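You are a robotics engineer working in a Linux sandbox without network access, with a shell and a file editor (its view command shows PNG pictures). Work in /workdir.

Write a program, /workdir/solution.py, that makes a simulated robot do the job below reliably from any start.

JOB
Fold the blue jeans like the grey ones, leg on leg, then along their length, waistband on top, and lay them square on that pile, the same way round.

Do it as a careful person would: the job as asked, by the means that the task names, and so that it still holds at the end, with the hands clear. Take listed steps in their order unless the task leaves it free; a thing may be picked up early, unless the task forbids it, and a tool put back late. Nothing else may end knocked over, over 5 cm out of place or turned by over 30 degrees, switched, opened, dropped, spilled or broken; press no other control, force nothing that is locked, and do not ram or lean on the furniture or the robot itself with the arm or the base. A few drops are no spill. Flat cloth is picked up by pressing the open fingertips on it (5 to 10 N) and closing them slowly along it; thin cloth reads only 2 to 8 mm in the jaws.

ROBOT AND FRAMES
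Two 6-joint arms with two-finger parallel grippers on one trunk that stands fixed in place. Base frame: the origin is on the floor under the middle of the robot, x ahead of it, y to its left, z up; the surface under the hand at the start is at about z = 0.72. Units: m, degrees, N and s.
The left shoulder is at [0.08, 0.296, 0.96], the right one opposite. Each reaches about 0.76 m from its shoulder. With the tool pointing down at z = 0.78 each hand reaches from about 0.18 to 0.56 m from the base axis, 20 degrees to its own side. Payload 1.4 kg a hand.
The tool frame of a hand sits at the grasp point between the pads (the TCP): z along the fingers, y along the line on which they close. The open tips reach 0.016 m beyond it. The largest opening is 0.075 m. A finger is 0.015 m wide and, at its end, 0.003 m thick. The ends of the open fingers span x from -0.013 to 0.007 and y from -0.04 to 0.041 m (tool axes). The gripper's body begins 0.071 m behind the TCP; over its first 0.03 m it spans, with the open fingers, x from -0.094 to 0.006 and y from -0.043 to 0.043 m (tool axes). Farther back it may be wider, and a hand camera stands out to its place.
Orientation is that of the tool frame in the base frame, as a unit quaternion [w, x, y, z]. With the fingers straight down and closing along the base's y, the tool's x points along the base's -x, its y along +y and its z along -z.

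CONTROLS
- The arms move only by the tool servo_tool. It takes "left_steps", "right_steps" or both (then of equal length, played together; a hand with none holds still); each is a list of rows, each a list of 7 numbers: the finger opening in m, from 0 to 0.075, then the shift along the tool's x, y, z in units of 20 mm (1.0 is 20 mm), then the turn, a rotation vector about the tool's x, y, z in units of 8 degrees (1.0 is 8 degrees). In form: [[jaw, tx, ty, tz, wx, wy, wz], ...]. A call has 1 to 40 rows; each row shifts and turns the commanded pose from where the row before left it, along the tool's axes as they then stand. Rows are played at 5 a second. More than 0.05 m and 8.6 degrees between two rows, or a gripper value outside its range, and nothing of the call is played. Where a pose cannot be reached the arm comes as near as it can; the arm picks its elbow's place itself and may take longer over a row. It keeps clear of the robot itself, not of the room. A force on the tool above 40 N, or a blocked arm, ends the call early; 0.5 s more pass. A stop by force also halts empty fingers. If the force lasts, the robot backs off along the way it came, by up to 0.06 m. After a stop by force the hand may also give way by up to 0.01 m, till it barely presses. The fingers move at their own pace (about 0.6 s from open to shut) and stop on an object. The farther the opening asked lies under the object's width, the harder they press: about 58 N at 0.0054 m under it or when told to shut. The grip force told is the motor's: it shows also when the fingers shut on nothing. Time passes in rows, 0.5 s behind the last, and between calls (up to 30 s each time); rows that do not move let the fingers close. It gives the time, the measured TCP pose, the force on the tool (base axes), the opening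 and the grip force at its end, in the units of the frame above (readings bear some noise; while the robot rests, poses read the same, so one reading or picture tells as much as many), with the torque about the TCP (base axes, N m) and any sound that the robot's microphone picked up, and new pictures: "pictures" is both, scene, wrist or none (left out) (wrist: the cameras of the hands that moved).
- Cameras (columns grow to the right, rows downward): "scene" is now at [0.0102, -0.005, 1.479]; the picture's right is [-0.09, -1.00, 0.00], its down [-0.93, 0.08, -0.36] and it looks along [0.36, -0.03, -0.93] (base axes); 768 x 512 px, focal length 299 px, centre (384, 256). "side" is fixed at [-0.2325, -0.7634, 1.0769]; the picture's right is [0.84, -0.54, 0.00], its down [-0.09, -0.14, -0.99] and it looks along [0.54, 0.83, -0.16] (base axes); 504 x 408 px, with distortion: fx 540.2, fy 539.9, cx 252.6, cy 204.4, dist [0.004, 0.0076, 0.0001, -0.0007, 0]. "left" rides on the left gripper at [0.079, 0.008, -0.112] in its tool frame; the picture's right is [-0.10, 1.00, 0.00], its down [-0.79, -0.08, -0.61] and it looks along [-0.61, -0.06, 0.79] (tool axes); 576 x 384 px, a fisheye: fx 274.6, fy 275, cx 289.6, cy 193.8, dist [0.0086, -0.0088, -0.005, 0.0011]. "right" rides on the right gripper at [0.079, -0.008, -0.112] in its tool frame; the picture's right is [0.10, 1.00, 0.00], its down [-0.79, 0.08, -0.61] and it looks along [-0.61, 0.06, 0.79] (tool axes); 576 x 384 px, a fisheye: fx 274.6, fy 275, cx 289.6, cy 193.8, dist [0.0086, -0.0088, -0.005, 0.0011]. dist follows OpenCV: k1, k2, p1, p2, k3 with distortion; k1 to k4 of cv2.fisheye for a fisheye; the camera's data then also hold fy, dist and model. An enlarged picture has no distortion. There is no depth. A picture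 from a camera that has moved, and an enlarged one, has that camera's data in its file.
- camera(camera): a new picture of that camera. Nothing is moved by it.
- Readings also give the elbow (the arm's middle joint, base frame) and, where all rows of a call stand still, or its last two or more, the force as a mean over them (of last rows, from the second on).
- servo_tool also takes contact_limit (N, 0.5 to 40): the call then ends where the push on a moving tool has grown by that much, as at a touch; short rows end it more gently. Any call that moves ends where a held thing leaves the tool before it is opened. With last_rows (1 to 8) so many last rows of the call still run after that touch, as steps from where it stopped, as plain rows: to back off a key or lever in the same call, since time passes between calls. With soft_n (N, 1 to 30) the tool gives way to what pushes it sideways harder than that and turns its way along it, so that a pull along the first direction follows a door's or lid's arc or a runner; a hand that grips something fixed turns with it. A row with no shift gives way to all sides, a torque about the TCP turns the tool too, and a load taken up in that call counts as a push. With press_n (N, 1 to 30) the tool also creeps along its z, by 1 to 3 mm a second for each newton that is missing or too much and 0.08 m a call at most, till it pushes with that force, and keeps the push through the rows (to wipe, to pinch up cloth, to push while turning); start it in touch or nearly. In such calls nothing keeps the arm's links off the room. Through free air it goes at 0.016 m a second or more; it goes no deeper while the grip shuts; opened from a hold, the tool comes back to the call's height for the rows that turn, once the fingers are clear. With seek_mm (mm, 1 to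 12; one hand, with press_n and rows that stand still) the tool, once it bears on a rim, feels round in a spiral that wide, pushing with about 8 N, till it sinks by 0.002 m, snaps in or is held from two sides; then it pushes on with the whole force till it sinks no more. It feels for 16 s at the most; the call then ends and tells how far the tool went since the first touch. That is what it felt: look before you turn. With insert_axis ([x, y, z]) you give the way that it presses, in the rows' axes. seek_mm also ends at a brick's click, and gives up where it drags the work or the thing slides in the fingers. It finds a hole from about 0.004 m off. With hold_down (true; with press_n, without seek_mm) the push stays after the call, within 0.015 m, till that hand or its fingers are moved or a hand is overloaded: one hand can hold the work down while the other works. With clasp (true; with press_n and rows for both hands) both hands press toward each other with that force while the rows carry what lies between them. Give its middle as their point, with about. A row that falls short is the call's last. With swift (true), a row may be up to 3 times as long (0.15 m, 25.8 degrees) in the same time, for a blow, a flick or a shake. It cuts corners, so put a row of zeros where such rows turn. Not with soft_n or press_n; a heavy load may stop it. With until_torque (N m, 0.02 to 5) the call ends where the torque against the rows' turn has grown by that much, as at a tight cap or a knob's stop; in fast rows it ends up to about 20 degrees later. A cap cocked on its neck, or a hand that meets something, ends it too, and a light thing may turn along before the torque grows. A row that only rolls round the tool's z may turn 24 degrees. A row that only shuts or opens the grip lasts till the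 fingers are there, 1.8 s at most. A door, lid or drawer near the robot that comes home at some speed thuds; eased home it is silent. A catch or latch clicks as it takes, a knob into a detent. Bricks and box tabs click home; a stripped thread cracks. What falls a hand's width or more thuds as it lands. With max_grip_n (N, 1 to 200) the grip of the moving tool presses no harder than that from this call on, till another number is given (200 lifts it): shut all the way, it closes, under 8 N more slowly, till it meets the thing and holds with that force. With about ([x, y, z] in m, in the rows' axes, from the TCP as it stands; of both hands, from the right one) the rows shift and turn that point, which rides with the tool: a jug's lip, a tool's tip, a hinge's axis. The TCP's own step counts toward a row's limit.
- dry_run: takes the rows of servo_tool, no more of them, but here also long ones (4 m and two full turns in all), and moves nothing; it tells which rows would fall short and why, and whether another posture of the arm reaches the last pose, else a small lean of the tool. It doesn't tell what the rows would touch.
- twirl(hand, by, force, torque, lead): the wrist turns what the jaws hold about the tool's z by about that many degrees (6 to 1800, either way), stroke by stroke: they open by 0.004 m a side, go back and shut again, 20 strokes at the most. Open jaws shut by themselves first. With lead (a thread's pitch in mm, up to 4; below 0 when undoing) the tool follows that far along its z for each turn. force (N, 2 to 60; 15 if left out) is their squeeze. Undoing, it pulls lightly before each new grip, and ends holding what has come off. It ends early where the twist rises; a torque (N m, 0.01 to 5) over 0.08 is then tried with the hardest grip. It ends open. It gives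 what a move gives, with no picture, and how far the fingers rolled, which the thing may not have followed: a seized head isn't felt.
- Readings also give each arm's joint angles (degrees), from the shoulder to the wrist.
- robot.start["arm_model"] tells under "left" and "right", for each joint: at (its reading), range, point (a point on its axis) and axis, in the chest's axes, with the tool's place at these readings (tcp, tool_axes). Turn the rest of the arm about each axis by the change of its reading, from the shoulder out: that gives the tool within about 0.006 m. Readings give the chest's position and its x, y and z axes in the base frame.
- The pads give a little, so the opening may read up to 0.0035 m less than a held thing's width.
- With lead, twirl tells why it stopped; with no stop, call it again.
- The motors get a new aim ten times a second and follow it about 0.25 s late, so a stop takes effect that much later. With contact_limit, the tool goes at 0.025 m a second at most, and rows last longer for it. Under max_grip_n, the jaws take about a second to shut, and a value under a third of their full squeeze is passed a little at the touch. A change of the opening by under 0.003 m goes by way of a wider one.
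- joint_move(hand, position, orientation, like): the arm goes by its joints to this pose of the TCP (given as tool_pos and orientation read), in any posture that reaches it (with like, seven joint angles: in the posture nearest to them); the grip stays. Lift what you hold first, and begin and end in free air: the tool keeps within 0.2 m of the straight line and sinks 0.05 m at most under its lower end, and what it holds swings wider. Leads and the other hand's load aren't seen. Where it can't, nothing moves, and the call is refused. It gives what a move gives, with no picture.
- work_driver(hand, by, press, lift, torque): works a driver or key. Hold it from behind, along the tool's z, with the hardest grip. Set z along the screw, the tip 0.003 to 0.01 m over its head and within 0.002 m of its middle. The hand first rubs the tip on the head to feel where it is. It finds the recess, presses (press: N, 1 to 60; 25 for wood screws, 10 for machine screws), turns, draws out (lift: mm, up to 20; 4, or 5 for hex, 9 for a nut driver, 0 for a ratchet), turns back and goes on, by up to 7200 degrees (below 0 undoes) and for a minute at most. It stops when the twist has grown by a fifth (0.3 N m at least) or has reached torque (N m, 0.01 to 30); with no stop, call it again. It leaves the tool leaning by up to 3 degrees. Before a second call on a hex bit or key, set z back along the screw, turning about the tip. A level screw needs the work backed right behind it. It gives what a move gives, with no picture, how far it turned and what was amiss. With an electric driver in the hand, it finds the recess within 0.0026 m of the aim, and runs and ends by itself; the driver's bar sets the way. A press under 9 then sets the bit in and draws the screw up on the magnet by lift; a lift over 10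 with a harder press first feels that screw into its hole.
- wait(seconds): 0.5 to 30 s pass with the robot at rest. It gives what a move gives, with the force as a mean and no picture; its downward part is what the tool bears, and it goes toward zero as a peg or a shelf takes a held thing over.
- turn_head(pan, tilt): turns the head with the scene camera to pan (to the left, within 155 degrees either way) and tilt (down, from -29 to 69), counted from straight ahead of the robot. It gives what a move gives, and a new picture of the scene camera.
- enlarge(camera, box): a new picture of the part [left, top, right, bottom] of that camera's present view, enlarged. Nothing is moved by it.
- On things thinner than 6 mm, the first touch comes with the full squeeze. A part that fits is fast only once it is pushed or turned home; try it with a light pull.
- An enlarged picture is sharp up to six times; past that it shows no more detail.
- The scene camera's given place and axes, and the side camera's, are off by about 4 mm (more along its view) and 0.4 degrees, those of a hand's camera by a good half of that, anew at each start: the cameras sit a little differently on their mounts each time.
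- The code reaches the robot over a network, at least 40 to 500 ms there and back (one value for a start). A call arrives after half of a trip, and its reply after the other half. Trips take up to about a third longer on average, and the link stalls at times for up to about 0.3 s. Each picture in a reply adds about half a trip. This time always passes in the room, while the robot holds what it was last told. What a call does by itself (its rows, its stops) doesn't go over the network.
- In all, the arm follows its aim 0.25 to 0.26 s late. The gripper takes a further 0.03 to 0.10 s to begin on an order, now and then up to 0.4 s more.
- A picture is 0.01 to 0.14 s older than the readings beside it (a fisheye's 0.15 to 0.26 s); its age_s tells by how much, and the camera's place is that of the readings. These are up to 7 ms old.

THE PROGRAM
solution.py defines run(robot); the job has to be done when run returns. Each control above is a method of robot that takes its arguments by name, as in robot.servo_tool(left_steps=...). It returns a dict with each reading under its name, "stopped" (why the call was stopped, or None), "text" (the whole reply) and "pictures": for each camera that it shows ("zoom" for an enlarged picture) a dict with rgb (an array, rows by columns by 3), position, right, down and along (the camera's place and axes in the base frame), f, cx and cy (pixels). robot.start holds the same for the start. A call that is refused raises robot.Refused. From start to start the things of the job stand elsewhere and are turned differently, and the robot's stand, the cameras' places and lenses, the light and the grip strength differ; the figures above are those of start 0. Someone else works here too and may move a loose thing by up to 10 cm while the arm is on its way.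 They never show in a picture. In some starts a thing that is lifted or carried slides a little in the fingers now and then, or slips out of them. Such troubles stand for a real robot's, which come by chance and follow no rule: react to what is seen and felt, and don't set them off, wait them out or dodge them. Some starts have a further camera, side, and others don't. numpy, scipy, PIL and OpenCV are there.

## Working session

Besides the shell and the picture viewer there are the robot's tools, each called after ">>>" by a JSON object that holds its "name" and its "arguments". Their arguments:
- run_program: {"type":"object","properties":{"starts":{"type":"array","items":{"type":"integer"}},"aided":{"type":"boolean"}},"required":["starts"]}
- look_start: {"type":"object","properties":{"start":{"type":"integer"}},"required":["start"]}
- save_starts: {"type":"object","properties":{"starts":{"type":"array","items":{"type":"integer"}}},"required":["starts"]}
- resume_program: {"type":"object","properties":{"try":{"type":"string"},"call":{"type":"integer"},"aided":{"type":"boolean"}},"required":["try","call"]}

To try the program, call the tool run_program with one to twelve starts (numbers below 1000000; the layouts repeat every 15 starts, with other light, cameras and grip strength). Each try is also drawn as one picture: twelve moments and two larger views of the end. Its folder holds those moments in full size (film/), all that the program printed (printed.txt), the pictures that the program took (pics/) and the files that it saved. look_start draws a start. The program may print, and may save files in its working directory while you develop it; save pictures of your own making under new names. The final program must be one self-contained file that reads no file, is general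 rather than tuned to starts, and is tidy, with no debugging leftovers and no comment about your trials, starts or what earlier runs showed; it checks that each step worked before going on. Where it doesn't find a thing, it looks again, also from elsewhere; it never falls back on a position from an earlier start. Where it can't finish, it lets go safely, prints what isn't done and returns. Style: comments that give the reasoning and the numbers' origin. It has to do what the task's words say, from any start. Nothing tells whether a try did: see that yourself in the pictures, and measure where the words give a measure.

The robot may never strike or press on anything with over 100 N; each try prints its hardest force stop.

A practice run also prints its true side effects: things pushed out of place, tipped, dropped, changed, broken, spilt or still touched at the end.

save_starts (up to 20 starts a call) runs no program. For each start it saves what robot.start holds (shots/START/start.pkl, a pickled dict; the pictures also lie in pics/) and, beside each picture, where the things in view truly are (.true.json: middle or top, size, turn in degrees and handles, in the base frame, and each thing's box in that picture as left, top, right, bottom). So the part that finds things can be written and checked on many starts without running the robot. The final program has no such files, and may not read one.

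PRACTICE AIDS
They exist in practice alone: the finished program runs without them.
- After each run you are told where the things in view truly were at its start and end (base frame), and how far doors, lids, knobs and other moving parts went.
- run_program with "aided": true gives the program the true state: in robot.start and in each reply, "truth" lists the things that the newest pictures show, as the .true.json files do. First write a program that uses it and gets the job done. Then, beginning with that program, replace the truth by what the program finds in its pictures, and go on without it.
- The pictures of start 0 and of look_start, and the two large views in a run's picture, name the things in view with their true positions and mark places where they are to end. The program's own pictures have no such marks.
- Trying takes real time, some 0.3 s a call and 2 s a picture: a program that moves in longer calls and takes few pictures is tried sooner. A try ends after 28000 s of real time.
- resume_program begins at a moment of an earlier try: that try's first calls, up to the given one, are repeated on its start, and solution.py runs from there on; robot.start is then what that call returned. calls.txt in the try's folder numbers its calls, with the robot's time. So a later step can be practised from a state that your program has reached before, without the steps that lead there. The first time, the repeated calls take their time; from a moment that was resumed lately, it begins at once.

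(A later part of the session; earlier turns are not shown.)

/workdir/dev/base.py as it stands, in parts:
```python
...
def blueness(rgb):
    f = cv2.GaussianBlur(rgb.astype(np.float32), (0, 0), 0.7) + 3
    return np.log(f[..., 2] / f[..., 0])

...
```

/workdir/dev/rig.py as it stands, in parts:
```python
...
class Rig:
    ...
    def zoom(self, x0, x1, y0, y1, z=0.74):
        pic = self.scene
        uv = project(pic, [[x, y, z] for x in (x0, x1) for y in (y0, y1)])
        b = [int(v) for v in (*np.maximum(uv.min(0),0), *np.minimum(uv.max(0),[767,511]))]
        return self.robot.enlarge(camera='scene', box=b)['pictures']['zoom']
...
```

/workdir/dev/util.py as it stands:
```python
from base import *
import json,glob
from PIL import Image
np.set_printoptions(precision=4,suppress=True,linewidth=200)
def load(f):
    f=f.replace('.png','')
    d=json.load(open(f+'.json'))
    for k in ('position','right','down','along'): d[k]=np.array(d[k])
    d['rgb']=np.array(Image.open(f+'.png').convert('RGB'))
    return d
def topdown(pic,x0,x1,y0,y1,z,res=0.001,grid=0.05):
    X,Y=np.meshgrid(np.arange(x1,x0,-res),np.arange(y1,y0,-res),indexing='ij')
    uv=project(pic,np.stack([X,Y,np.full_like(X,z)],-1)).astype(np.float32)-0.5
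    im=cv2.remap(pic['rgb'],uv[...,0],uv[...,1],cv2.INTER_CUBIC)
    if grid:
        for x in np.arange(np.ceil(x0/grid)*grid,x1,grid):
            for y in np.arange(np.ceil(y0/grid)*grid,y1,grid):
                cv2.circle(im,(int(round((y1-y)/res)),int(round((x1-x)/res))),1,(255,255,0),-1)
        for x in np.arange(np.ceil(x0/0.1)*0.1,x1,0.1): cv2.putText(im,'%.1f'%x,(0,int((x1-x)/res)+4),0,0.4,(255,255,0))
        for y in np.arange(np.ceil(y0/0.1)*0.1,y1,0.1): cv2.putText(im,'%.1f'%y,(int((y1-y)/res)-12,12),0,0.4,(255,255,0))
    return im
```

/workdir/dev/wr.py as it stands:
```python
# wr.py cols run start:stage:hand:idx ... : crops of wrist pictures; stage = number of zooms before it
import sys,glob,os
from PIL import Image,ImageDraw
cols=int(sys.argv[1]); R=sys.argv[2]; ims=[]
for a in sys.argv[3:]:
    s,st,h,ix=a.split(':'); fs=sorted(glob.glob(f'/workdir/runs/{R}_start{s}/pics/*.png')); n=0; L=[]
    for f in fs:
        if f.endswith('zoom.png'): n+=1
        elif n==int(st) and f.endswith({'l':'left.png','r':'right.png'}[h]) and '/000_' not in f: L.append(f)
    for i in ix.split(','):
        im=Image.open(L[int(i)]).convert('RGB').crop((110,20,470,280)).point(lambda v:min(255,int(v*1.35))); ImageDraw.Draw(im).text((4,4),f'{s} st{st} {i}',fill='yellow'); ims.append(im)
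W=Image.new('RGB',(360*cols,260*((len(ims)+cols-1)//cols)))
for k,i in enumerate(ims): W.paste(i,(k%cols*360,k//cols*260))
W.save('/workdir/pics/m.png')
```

View /workdir/pics/m.png

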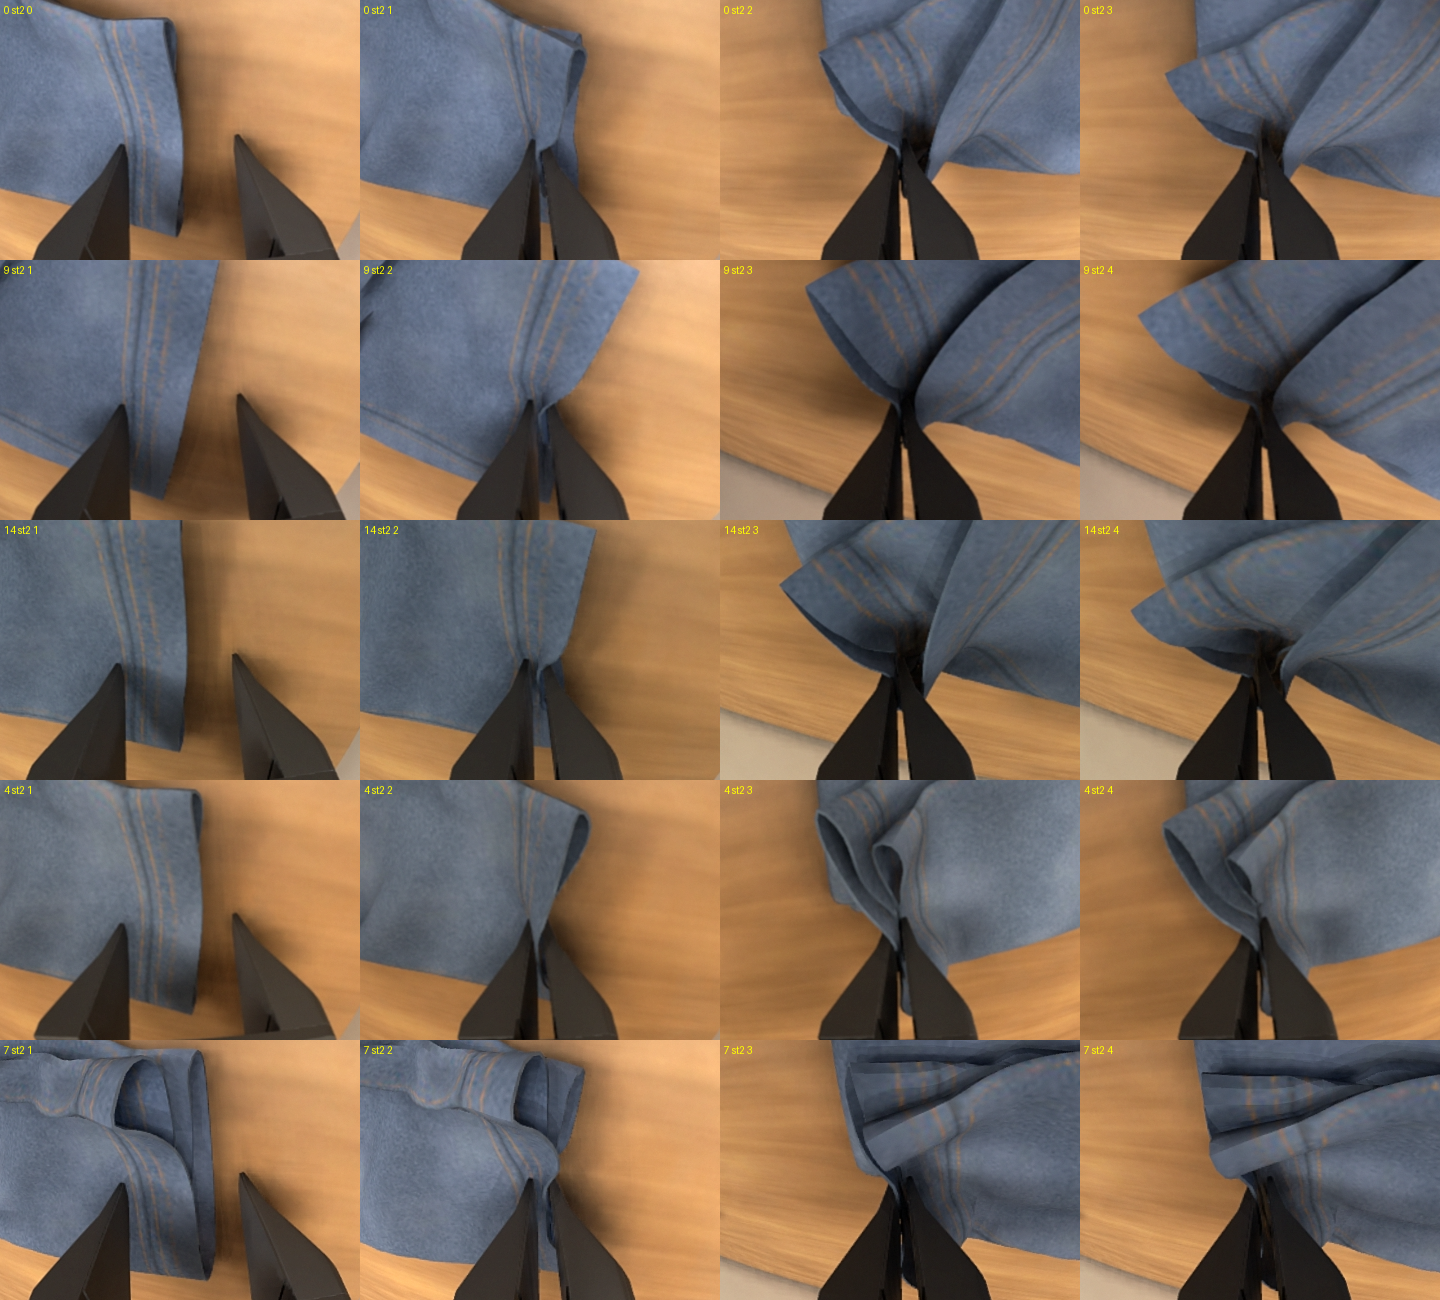

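```bash
cd /workdir/dev; python3 wr.py 4 024 1:3:r:-4,-3,-2,-1 2:3:r:-4,-3,-2,-1 3:3:r:-4,-3,-2,-1 4:3:r:-4,-3,-2,-1 8:3:r:-4,-3,-2,-1 13:3:r:-4,-3,-2,-1
```

```text
(no output)
```

View /workdir/pics/m.png

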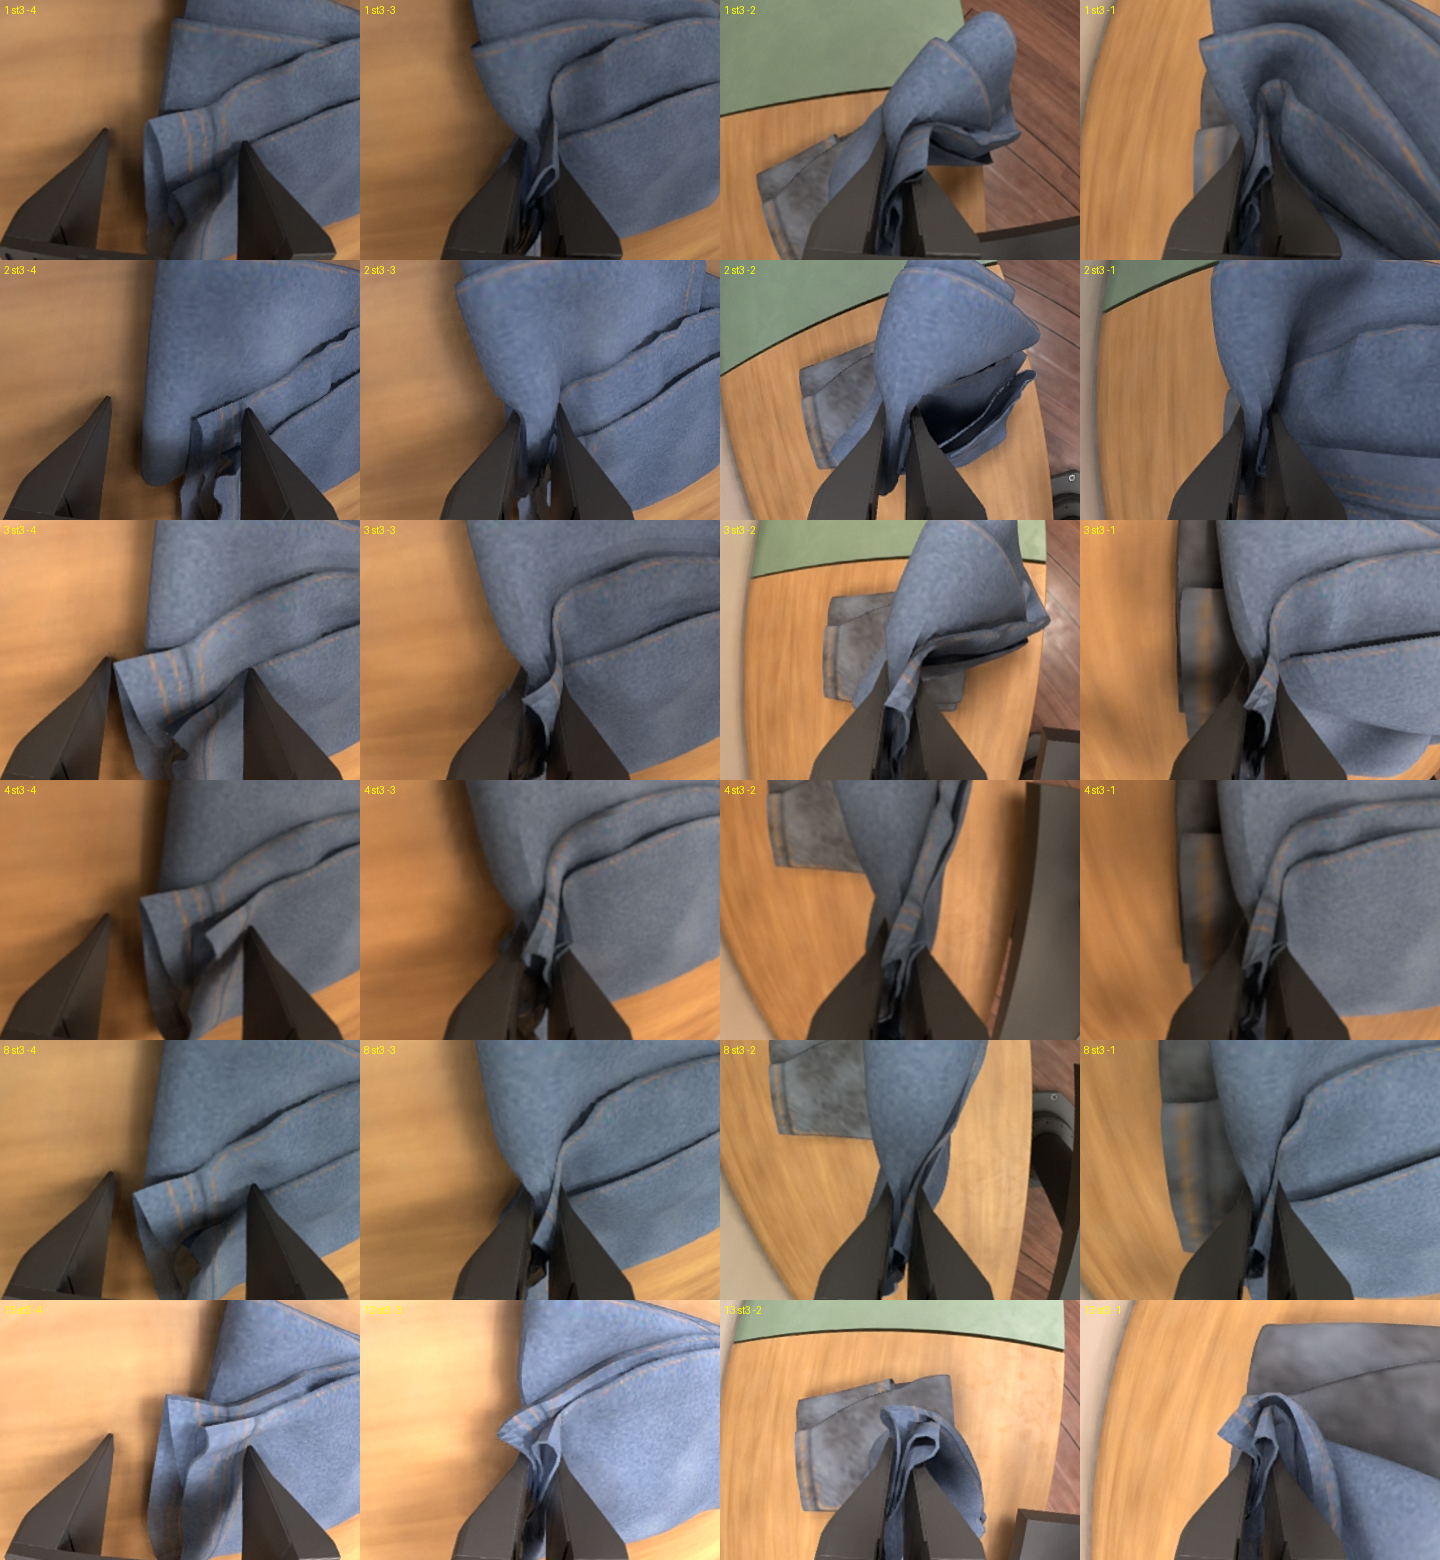

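```bash
cd /workdir/dev; python3 grid.py 024 0 2 0.001 0.135 0.39; for s in 0 1 2 3 4 5 7 8 9 11 13 14; do echo "== $s"; awk '/^legs/{f=1} /^hems 0/{print; f=0} f' ../runs/024_start$s/log.txt | grep -vE "^legs" | cut -c1-150; done
```

```text
== 0
  settle l [0.007 0.014] F [ 1.3 -0.5 10.2] tq 0.20 trim 0.0 err [ 0. -3.  1.] lean 20
  settle r [0.0025 0.002 ] F [0.9 0.1 9.7] tq 0.21 trim 0.0 err [-3.  3. -3.] lean 20
  settle l [ 0.002 -0.001] F [-2.8  0.8  8.4] tq -0.19 trim -2.4 err [-2.  0.  1.] lean 20
  w ['left', 'right'] [0.0038 0.002 ] [7.7 8.3] [0.0038 0.0019] [58.1 25.1]
  off [0.0054 0.0124 0.    ] [-0.0006  0.001  -0.    ]
down   t=26.6 L [0.313 0.3   0.732] err [-8. -7. -0.] [-1.  1.  0.] F [ 0.4 -2.1  2.5] w 0.0037 
down   t=26.6 R [ 0.231 -0.294  0.731] err [-7.  6. -1.] [ 2.  1. -0.] F [0.9 4.2 4.3] w 0.0019 
TRUE legs [0.315 0.038 0.727] [[0.299, 0.395, 0.753], [0.211, -0.32, 0.729], [0.331, -0.327, 0.724], [0.435, 0.385, 0.728]] 0.755 None None
hems 0.725 0.1113 -92.2 [0.1339 0.1642 0.186  0.1741 0.1387 0.1269]
== 1
  settle l [0.0075 0.014 ] F [ 0.1 -0.4  7.7] tq 0.12 trim 0.0 err [-3. -3. -3.] lean 20
  settle r [ 0.0055 -0.006 ] F [ 1.3 -1.   9.6] tq -0.13 trim 0.0 err [-3.  0.  2.] lean 20
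  settle l [-0.002   0.0005] F [ 1.  -0.8  6.6] tq 0.11 trim -1.5 err [-4. -1. -4.] lean 19
  settle r [ 0.001  -0.0005] F [-2.6  0.4  9.7] tq 0.21 trim 1.6 err [-4.  2.  2.] lean 20
  w ['left', 'right'] [0.0001 0.0048] [6.  8.9] [0.0001 0.0048] [39.2  7.8]
  MISS ['left']
  settle l [-0.003  -0.0165] F [0.  0.3 7.5] tq 0.04 trim -2.7 err [-3.  1. -4.] lean 20
  settle l [0.0055 0.004 ] F [-3.1  0.1  9.4] tq -0.15 trim -3.2 err [-3. -3. -4.] lean 20
  settle l [-0.001  -0.0015] F [-0.8 -1.3  8.5] tq 0.19 trim -1.5 err [-3. -0. -4.] lean 19
  w ['left'] [0.0034] [8.1] [0.0034] [50.6]
  off [ 0.0035  0.0012 -0.    ] [0.0015 0.0065 0.    ]
down   t=48.0 L [0.31  0.292 0.733] err [-7. -8.  1.] [-2.  1.  0.] F [-0.3 -2.8  3.5] w 0.0034 
down   t=48.0 R [ 0.229 -0.276  0.732] err [-7. 10. -0.] [ 2.  1. -1.] F [1.6 2.4 3.6] w 0.0048 
TRUE legs [0.298 0.027 0.726] [[0.268, 0.38, 0.732], [0.183, -0.301, 0.756], [0.319, -0.329, 0.725], [0.424, 0.377, 0.737]] 0.758 None None
hems 0.718 0.1296 -92.9 [0.1582 0.1853 0.2081 0.2073 0.1705 0.1422]
== 2
  settle l [ 0.0055 -0.006 ] F [ 2.1 -0.6 10.8] tq -0.21 trim 0.0 err [ 1. -4.  5.] lean 34
  settle r [ 0.017 -0.004] F [ 0.8 -1.5 10.8] tq 0.02 trim 0.0 err [ 0. -1.  6.] lean 30
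  settle l [ 0.0055 -0.003 ] F [-3.8  0.9 10.4] tq 0.21 trim 2.6 err [-1. -2.  5.] lean 36
  settle r [-0.003  -0.0015] F [-3.   0.6 10.7] tq 0.03 trim -0.2 err [-0. -1.  7.] lean 34
  settle l [-0.0005 -0.009 ] F [-11.1   5.2  12. ] tq -0.28 trim -0.0 err [-1.  2.  5.] lean 36
  w ['left', 'right'] [0.0068 0.004 ] [7.7 9. ] [0.0032 0.004 ] [58. 18.]
  off [ 0.0063 -0.0115  0.    ] [0.0108 0.003  0.    ]
down   t=32.4 L [0.351 0.102 0.736] err [-2. -7.  4.] [-2.  1.  1.] F [-0.2 -0.6  6.2] w 0.0032 
down   t=32.4 R [ 0.275 -0.448  0.731] err [-8. 19. -1.] [ 4.  1. -1.] F [2.  3.4 5.5] w 0.004 
TRUE legs [ 0.342 -0.138  0.726] [[0.33, 0.224, 0.737], [0.241, -0.492, 0.729], [0.361, -0.503, 0.724], [0.474, 0.204, 0.735]] 0.763 None None
hems 0.722 0.122 -89.3 [0.1522 0.1861 0.2068 0.198  0.1601 0.124 ]
== 3
  settle l [-0.0065  0.013 ] F [-3.1 -0.3 11.2] tq 0.18 trim 0.0 err [-3. -1.  6.] lean 34
  settle r [-0.004  0.001] F [-6.   0.5 10.5] tq 0.05 trim 0.0 err [-1.  4.  6.] lean 34
  settle l [-0.001  0.006] F [ 0.4 -1.4 10.6] tq -0.15 trim -2.1 err [ 0. -3.  6.] lean 32
  w ['left', 'right'] [0.0059 0.006 ] [ 8.6 10.3] [0.0054 0.0031] [ 9.  59.8]
  off [-0.0048  0.0116  0.    ] [-0.0046  0.0031  0.    ]
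down   t=27.9 L [0.379 0.299 0.732] err [ -7. -18.  -0.] [-4.  2.  0.] F [ 0.9 -4.4  3.1] w 0.0034 
down   t=27.9 R [ 0.304 -0.268  0.734] err [-5. 16.  2.] [ 5.  0. -1.] F [1.2 5.6 3.9] w 0.0031 
TRUE legs [0.371 0.036 0.726] [[0.349, 0.398, 0.738], [0.279, -0.318, 0.728], [0.399, -0.325, 0.725], [0.5, 0.385, 0.731]] 0.759 None None
hems 0.726 0.1262 -90.4 [0.156  0.186  0.2048 0.199  0.164  0.13  ]
== 4
  settle l [0.004 0.005] F [-2.5 -0.7  9.2] tq 0.17 trim 0.0 err [-3. -2.  3.] lean 24
  settle r [0.004  0.0015] F [-2.5 -0.6  7.8] tq 0.10 trim 0.0 err [-4.  1. -3.] lean 26
  settle l [-0.003 -0.001] F [ 3.9  1.5 12.4] tq -0.25 trim -2.0 err [-0.  0.  3.] lean 26
  settle r [-0.002   0.0015] F [ 1.6 -0.8  7.6] tq 0.14 trim 0.0 err [-3.  1. -3.] lean 26
  w ['left', 'right'] [0.0045 0.0018] [7.1 4.9] [0.0044 0.0018] [37.  22.1]
  off [0.0001 0.0031 0.    ] [-0.0017 -0.0021 -0.    ]
down   t=27.0 L [0.351 0.402 0.733] err [-2. -5.  1.] [-1.  0. -0.] F [ 0.6 -1.   3.8] w 0.0041 
down   t=27.0 R [ 0.274 -0.19   0.73 ] err [-6.  2. -2.] [ 0.  1. -0.] F [0.5 2.1 6.4] w 0.0017 
TRUE legs [0.356 0.145 0.727] [[0.339, 0.503, 0.755], [0.247, -0.21, 0.728], [0.367, -0.218, 0.723], [0.476, 0.492, 0.729]] 0.758 None None
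hems 0.724 0.1127 -92.8 [0.1349 0.1619 0.1799 0.1664 0.1443 0.1381]
== 5
  settle l [ 0.02  -0.007] F [0.  1.3 9.4] tq -0.08 trim 0.0 err [-3. -3.  4.] lean 20
  settle r [0.024  0.0075] F [-3.1  0.1  8.5] tq 0.08 trim 0.0 err [-2.  0. -3.] lean 21
  settle l [ 0.0055 -0.0035] F [ 3.8 -1.3 12.4] tq 0.00 trim 1.0 err [-3. -1.  4.] lean 19
  settle r [-0.0015  0.004 ] F [ 2.7 -0.9  8.6] tq 0.15 trim 0.2 err [-3.  0. -3.] lean 20
  settle l [-0.0005 -0.0015] F [0.7 0.  9.7] tq 0.09 trim 1.0 err [-1. -1.  3.] lean 20
  w ['left', 'right'] [0.006  0.0029] [9.7 3.1] [0.0055 0.0023] [6.4 6.6]
  off [ 0.0177 -0.0049  0.    ] [ 0.0143 -0.0104 -0.    ]
down   t=29.5 L [0.32  0.222 0.731] err [-7. -2. -1.] [-1.  1. -0.] F [ 0.1 -1.5  4.7] w 0.0054 
down   t=29.5 R [ 0.243 -0.361  0.729] err [-7.  8. -3.] [2. 1. 0.] F [1.3 3.  3.4] w 0.0018 
TRUE legs [ 0.319 -0.03   0.727] [[0.292, 0.329, 0.745], [0.222, -0.394, 0.728], [0.342, -0.395, 0.724], [0.434, 0.311, 0.732]] 0.754 None None
hems 0.718 0.1135 -90.9 [0.142  0.1621 0.1761 0.1621 0.152  0.1481]
== 7
  settle l [0.0025 0.03  ] F [-0.9 -1.3  8.7] tq 0.14 trim 0.0 err [-3. -2. -3.] lean 19
  settle r [-0.0015 -0.006 ] F [-0.1 -1.3  8.5] tq -0.14 trim 0.0 err [-2.  1.  1.] lean 20
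  settle l [-0.0065 -0.0025] F [-1.2 -0.2  8.4] tq 0.06 trim -1.7 err [-4.  1. -4.] lean 19
  settle r [ 0.003 -0.001] F [-2.   0.7  8.9] tq 0.15 trim 1.7 err [-4.  1.  1.] lean 20
  settle l [-0.0015  0.    ] F [0.8 0.4 7.8] tq 0.14 trim -2.4 err [-4. -0. -4.] lean 19
  w ['left', 'right'] [0.0031 0.0048] [6.3 7.4] [0.0025 0.0046] [7.4 8.7]
  off [-0.0077  0.0202 -0.    ] [-0.0018  0.0072  0.    ]
down   t=34.5 L [0.308 0.242 0.73 ] err [-5. -2. -2.] [-0.  1. -0.] F [ 0.5 -1.3  3.1] w 0.0028 
down   t=34.5 R [ 0.236 -0.344  0.732] err [-4. 10.  0.] [ 2.  1. -1.] F [2.7 3.3 4.8] w 0.0046 
TRUE legs [ 0.321 -0.042  0.728] [[0.307, 0.315, 0.729], [0.204, -0.384, 0.728], [0.324, -0.396, 0.724], [0.441, 0.313, 0.732]] 0.765 None None
hems 0.715 0.1112 -94.4 [0.1424 0.1721 0.1811 0.1724 0.1464 0.1213]
== 8
  settle l [0.0115 0.0295] F [-4.9 -0.9 11.5] tq 0.16 trim 0.0 err [ 4. -3. 13.] lean 39
  settle r [0.0215 0.0045] F [-7.9 -0.9  7.8] tq -0.08 trim 0.0 err [-5.  1. -5.] lean 37
  settle l [-0.0165  0.    ] F [-3.9 -1.4 10.8] tq 0.13 trim -2.0 err [ 4. -1. 14.] lean 41
  settle r [0.0005 0.001 ] F [-8.8  0.8  8.3] tq 0.15 trim 0.9 err [-2.  1. -5.] lean 44
  settle l [ 0.0095 -0.0055] F [-7.6  0.2 14.4] tq 0.11 trim -3.5 err [ 5.  1. 11.] lean 38
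  settle l [ 0.0005 -0.0025] F [-5.9  0.3 11.2] tq -0.13 trim -4.9 err [ 5.  1. 12.] lean 39
  w ['left', 'right'] [0.0085 0.0046] [8.3 6.5] [0.0076 0.0024] [22.3 53.4]
  off [0.0097 0.0191 0.    ] [ 0.0151 -0.0047 -0.    ]
down   t=39.2 L [0.421 0.341 0.734] err [ -5. -11.   2.] [-2.  1. -0.] F [ 0.2 -2.3  3.4] w 0.0047 
down   t=39.2 R [ 0.353 -0.239  0.732] err [-4. 12.  0.] [ 2.  1. -0.] F [0.4 3.6 3. ] w 0.0022 
TRUE legs [0.414 0.072 0.728] [[0.378, 0.429, 0.738], [0.319, -0.28, 0.729], [0.439, -0.288, 0.724], [0.534, 0.422, 0.736]] 0.758 None None
hems 0.713 0.1137 -91.7 [0.1542 0.1795 0.1821 0.1722 0.1461 0.1321]
== 9
  settle l [-0.0085  0.0125] F [-1.9  0.5  7.9] tq 0.14 trim 0.0 err [-1. -1. -1.] lean 26
  settle r [0.0165 0.007 ] F [-2.2  0.2 10.5] tq 0.15 trim 0.0 err [-5.  0.  4.] lean 26
  settle l [-0.0025  0.003 ] F [-0.8 -1.6  7.9] tq 0.09 trim -1.6 err [-3. -1. -1.] lean 24
  settle r [-0.005  0.006] F [ 3.2 -0.8 12.4] tq 0.28 trim 0.0 err [-3.  1.  4.] lean 28
  settle r [-0.003  -0.0015] F [ 3.2  0.6 11.1] tq 0.25 trim 0.0 err [ 0. -2.  5.] lean 29
  w ['left', 'right'] [0.0018 0.0027] [8.3 3.9] [0.0018 0.0023] [52.5  7.2]
  MISS ['left']
  settle l [ 0.003 -0.015] F [-1.3  0.6  9. ] tq 0.11 trim -2.7 err [-5.  1. -1.] lean 24
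  settle l [0.0005 0.0045] F [-5.3  0.9  9.6] tq 0.04 trim -4.0 err [-3. -3. -1.] lean 26
  w ['left'] [0.0061] [7.9] [0.0041] [52.9]
  off [-0.0062 -0.0016 -0.    ] [ 0.0059 -0.011   0.    ]
down   t=45.6 L [0.34  0.259 0.731] err [-11.  -9.  -1.] [-2.  2.  1.] F [ 0.1 -4.   4.2] w 0.0042 
down   t=45.6 R [ 0.28  -0.326  0.731] err [-7. 11. -1.] [ 2.  1. -0.] F [1.1 4.7 2.9] w 0.0028 
TRUE legs [0.345 0.009 0.727] [[0.308, 0.375, 0.735], [0.241, -0.352, 0.729], [0.36, -0.362, 0.725], [0.466, 0.346, 0.73]] 0.753 None None
hems 0.729 0.1169 -91.2 [0.168  0.19   0.1951 0.1737 0.1425 0.1229]
== 11
  settle l [-0.005  -0.0125] F [0.9 0.6 8.9] tq -0.19 trim 0.0 err [-3. -5. -1.] lean 34
  settle r [0.007 0.009] F [-0.9  0.4  7.1] tq 0.15 trim 0.0 err [-6.  2. -4.] lean 32
  settle l [-0.001 -0.007] F [ 2.2 -0.6  9.5] tq 0.21 trim 2.2 err [-3. -2. -1.] lean 32
  settle r [-0.0065  0.0005] F [-0.5  1.   7.2] tq 0.14 trim 0.0 err [-3. -1. -4.] lean 34
  settle r [0.0045 0.    ] F [1.2 0.8 9.1] tq 0.22 trim 0.0 err [-4. -2. -4.] lean 32
  settle r [0. 0.] F [-3.9  0.5  7.5] tq 0.14 trim 0.0 err [-5. -1. -4.] lean 34
  w ['left', 'right'] [0.0042 0.0021] [7.5 6. ] [0.0023 0.002 ] [55.8 55.9]
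  off [-0.0085 -0.0202 -0.    ] [-0.001  -0.0091 -0.    ]
down   t=33.9 L [0.379 0.289 0.733] err [-3. -4.  1.] [-1.  1.  0.] F [ 0.4 -1.   4.2] w 0.0023 
down   t=33.9 R [ 0.318 -0.291  0.731] err [ 1.  5. -1.] [ 1.  0. -0.] F [0.7 1.6 5.5] w 0.0019 
TRUE legs [0.392 0.034 0.728] [[0.383, 0.388, 0.729], [0.281, -0.318, 0.728], [0.402, -0.325, 0.723], [0.512, 0.383, 0.734]] 0.772 None None
hems 0.72 0.1136 -93.4 [0.1363 0.1661 0.1718 0.1742 0.154  0.1323]
== 13
  settle l [-0.0025  0.004 ] F [-2.1  0.5  7.9] tq 0.13 trim 0.0 err [-4. -3. -5.] lean 20
  settle r [0.011 0.007] F [-1.2 -0.8 10.2] tq 0.14 trim 0.0 err [-2. -1.  2.] lean 21
  settle l [-0.002  0.001] F [1.3 0.1 7.7] tq 0.07 trim -1.6 err [-4. -2. -5.] lean 19
  settle r [0.0025 0.0035] F [2.7 1.2 9.7] tq 0.19 trim 0.0 err [-3. -2.  2.] lean 20
  w ['left', 'right'] [0.0052 0.0038] [6.6 9.1] [0.0046 0.0034] [5.1 8.6]
  off [-0.0076  0.0015 -0.    ] [ 0.0075 -0.0116  0.    ]
down   t=29.1 L [0.306 0.297 0.732] err [-4. -7.  0.] [-1.  0.  0.] F [ 0.3 -1.5  4.1] w 0.0028 
down   t=29.1 R [ 0.25  -0.3    0.731] err [-1.  5. -1.] [ 1. -0. -0.] F [1.2 2.4 5. ] w 0.0034 
TRUE legs [0.315 0.033 0.727] [[0.3, 0.386, 0.748], [0.201, -0.317, 0.729], [0.321, -0.328, 0.723], [0.434, 0.383, 0.738]] 0.757 None None
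hems 0.723 0.1096 -94.3 [0.1293 0.1525 0.1805 0.1682 0.1431 0.1322]
== 14
  settle l [-0.014   0.0015] F [-2.5 -0.7  6.9] tq 0.15 trim 0.0 err [-3. -1. -3.] lean 30
  settle r [-0.0035 -0.006 ] F [ 0.7 -1.3  8. ] tq 0.09 trim 0.0 err [-3. -1. -2.] lean 30
  settle l [-0.0015 -0.003 ] F [0.5 0.2 7. ] tq -0.14 trim -1.9 err [-4. -0. -2.] lean 28
  settle r [-0.005  0.001] F [-4.6  0.8  8.3] tq 0.05 trim 0.1 err [-3.  0. -2.] lean 30
  settle r [0.002 0.002] F [ 5.  -1.6 10.1] tq 0.26 trim 0.6 err [-3.  1. -2.] lean 28
  w ['left', 'right'] [0.0055 0.0022] [6.1 2.5] [0.0054 0.0022] [ 7.8 21.8]
  off [-0.0162 -0.0056 -0.    ] [-0.0081  0.0029 -0.    ]
down   t=36.3 L [0.344 0.192 0.734] err [ 1. -3.  2.] [-1. -0.  0.] F [ 0.  -0.7  4.9] w 0.0037 
down   t=36.3 R [ 0.273 -0.392  0.733] err [-6.  9.  1.] [ 2.  1. -0.] F [1.6 2.9 7.3] w 0.0022 
TRUE legs [ 0.352 -0.068  0.727] [[0.33, 0.294, 0.742], [0.251, -0.427, 0.729], [0.371, -0.435, 0.725], [0.472, 0.278, 0.732]] 0.754 None None
hems 0.733 0.1168 -90.8 [0.146  0.1756 0.1951 0.184  0.146  0.1288]
```

View /workdir/pics/m.png

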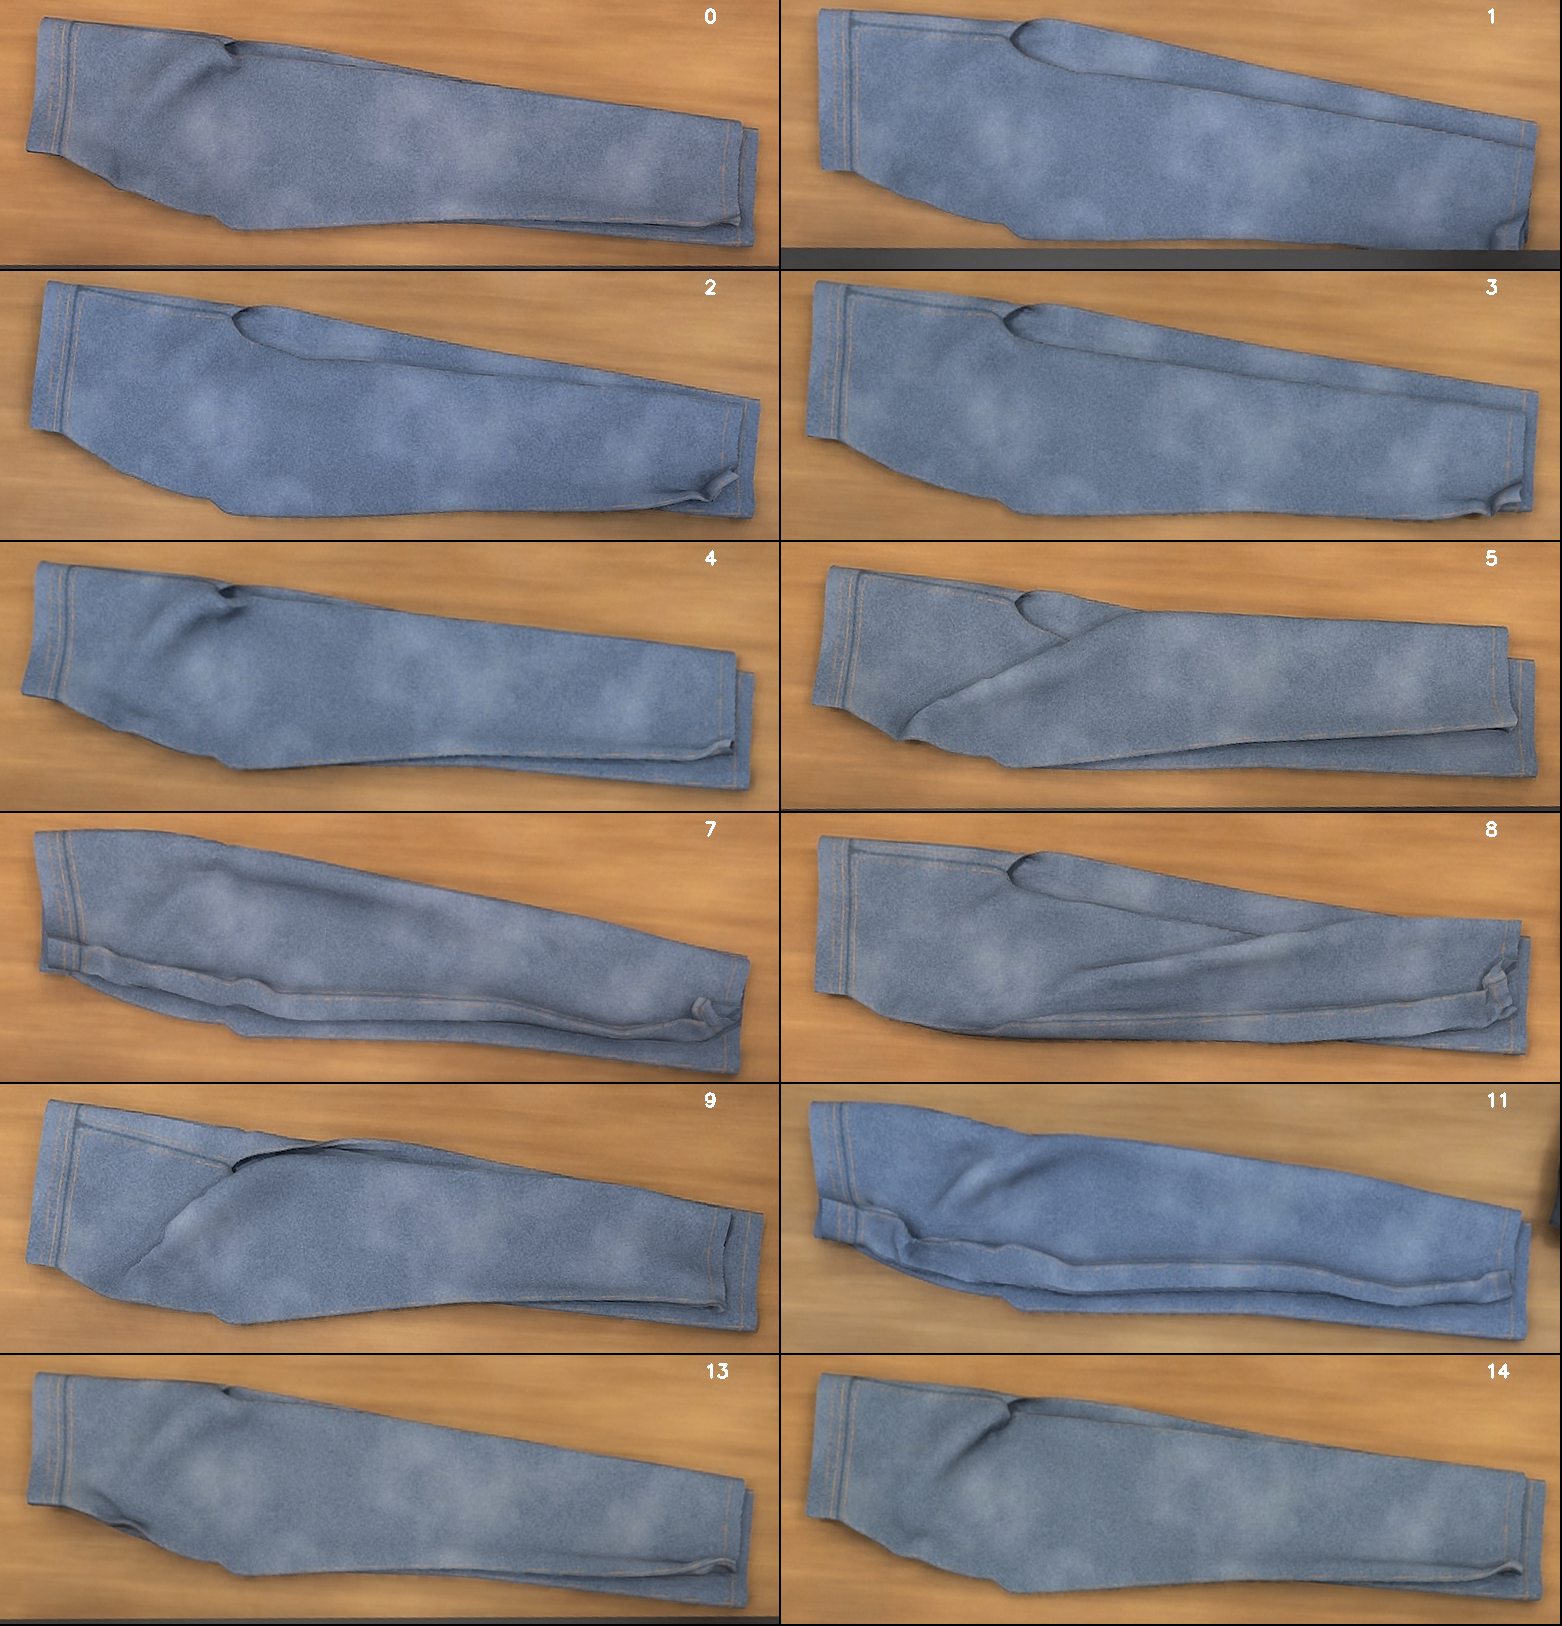

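```bash
cd /workdir/dev; python3 - <<'E'
from util import *
import re
ims=[]
for run,s,idx,tips in (('023',13,0,[(0.3,0.274),(0.251,-0.315)]),('023',13,1,[]),('023',10,0,[(0.309,0.291),(0.227,-0.28)]),('024',3,0,[(0.379,0.299),(0.304,-0.268)])):
    d=f'/workdir/runs/{run}_start{s}'
    flat=load(sorted(glob.glob(d+'/pics/*scene.png'))[2]); 
    p=load(sorted(glob.glob(d+'/pics/*zoom.png'))[idx]); x0=0.17 if s!=3 else 0.24; x1=x0+0.33; res=0.0009
    a=np.clip(topdown(p,x0,x1,-0.40,0.44,0.73,res,grid=0.05)*1.2,0,255).astype(np.uint8)
    f=topdown(flat,x0,x1,-0.40,0.44,0.726,res,grid=0); b=blueness(f); m=(b>np.median(b[b<-0.45])+0.55).astype(np.uint8)
    cs,_=cv2.findContours(m,cv2.RETR_LIST,cv2.CHAIN_APPROX_NONE); cv2.drawContours(a,cs,-1,(255,0,0),1)
    for x,y in tips: cv2.circle(a,(int((0.44-y)/res),int((x1-x)/res)),4,(0,255,0),-1)
    ims.append(a[:365,:930])
Image.fromarray(np.vstack([np.hstack(ims[:2]),np.hstack(ims[2:])])).save('/workdir/pics/m.png')
E
```

```text
(no output)
```

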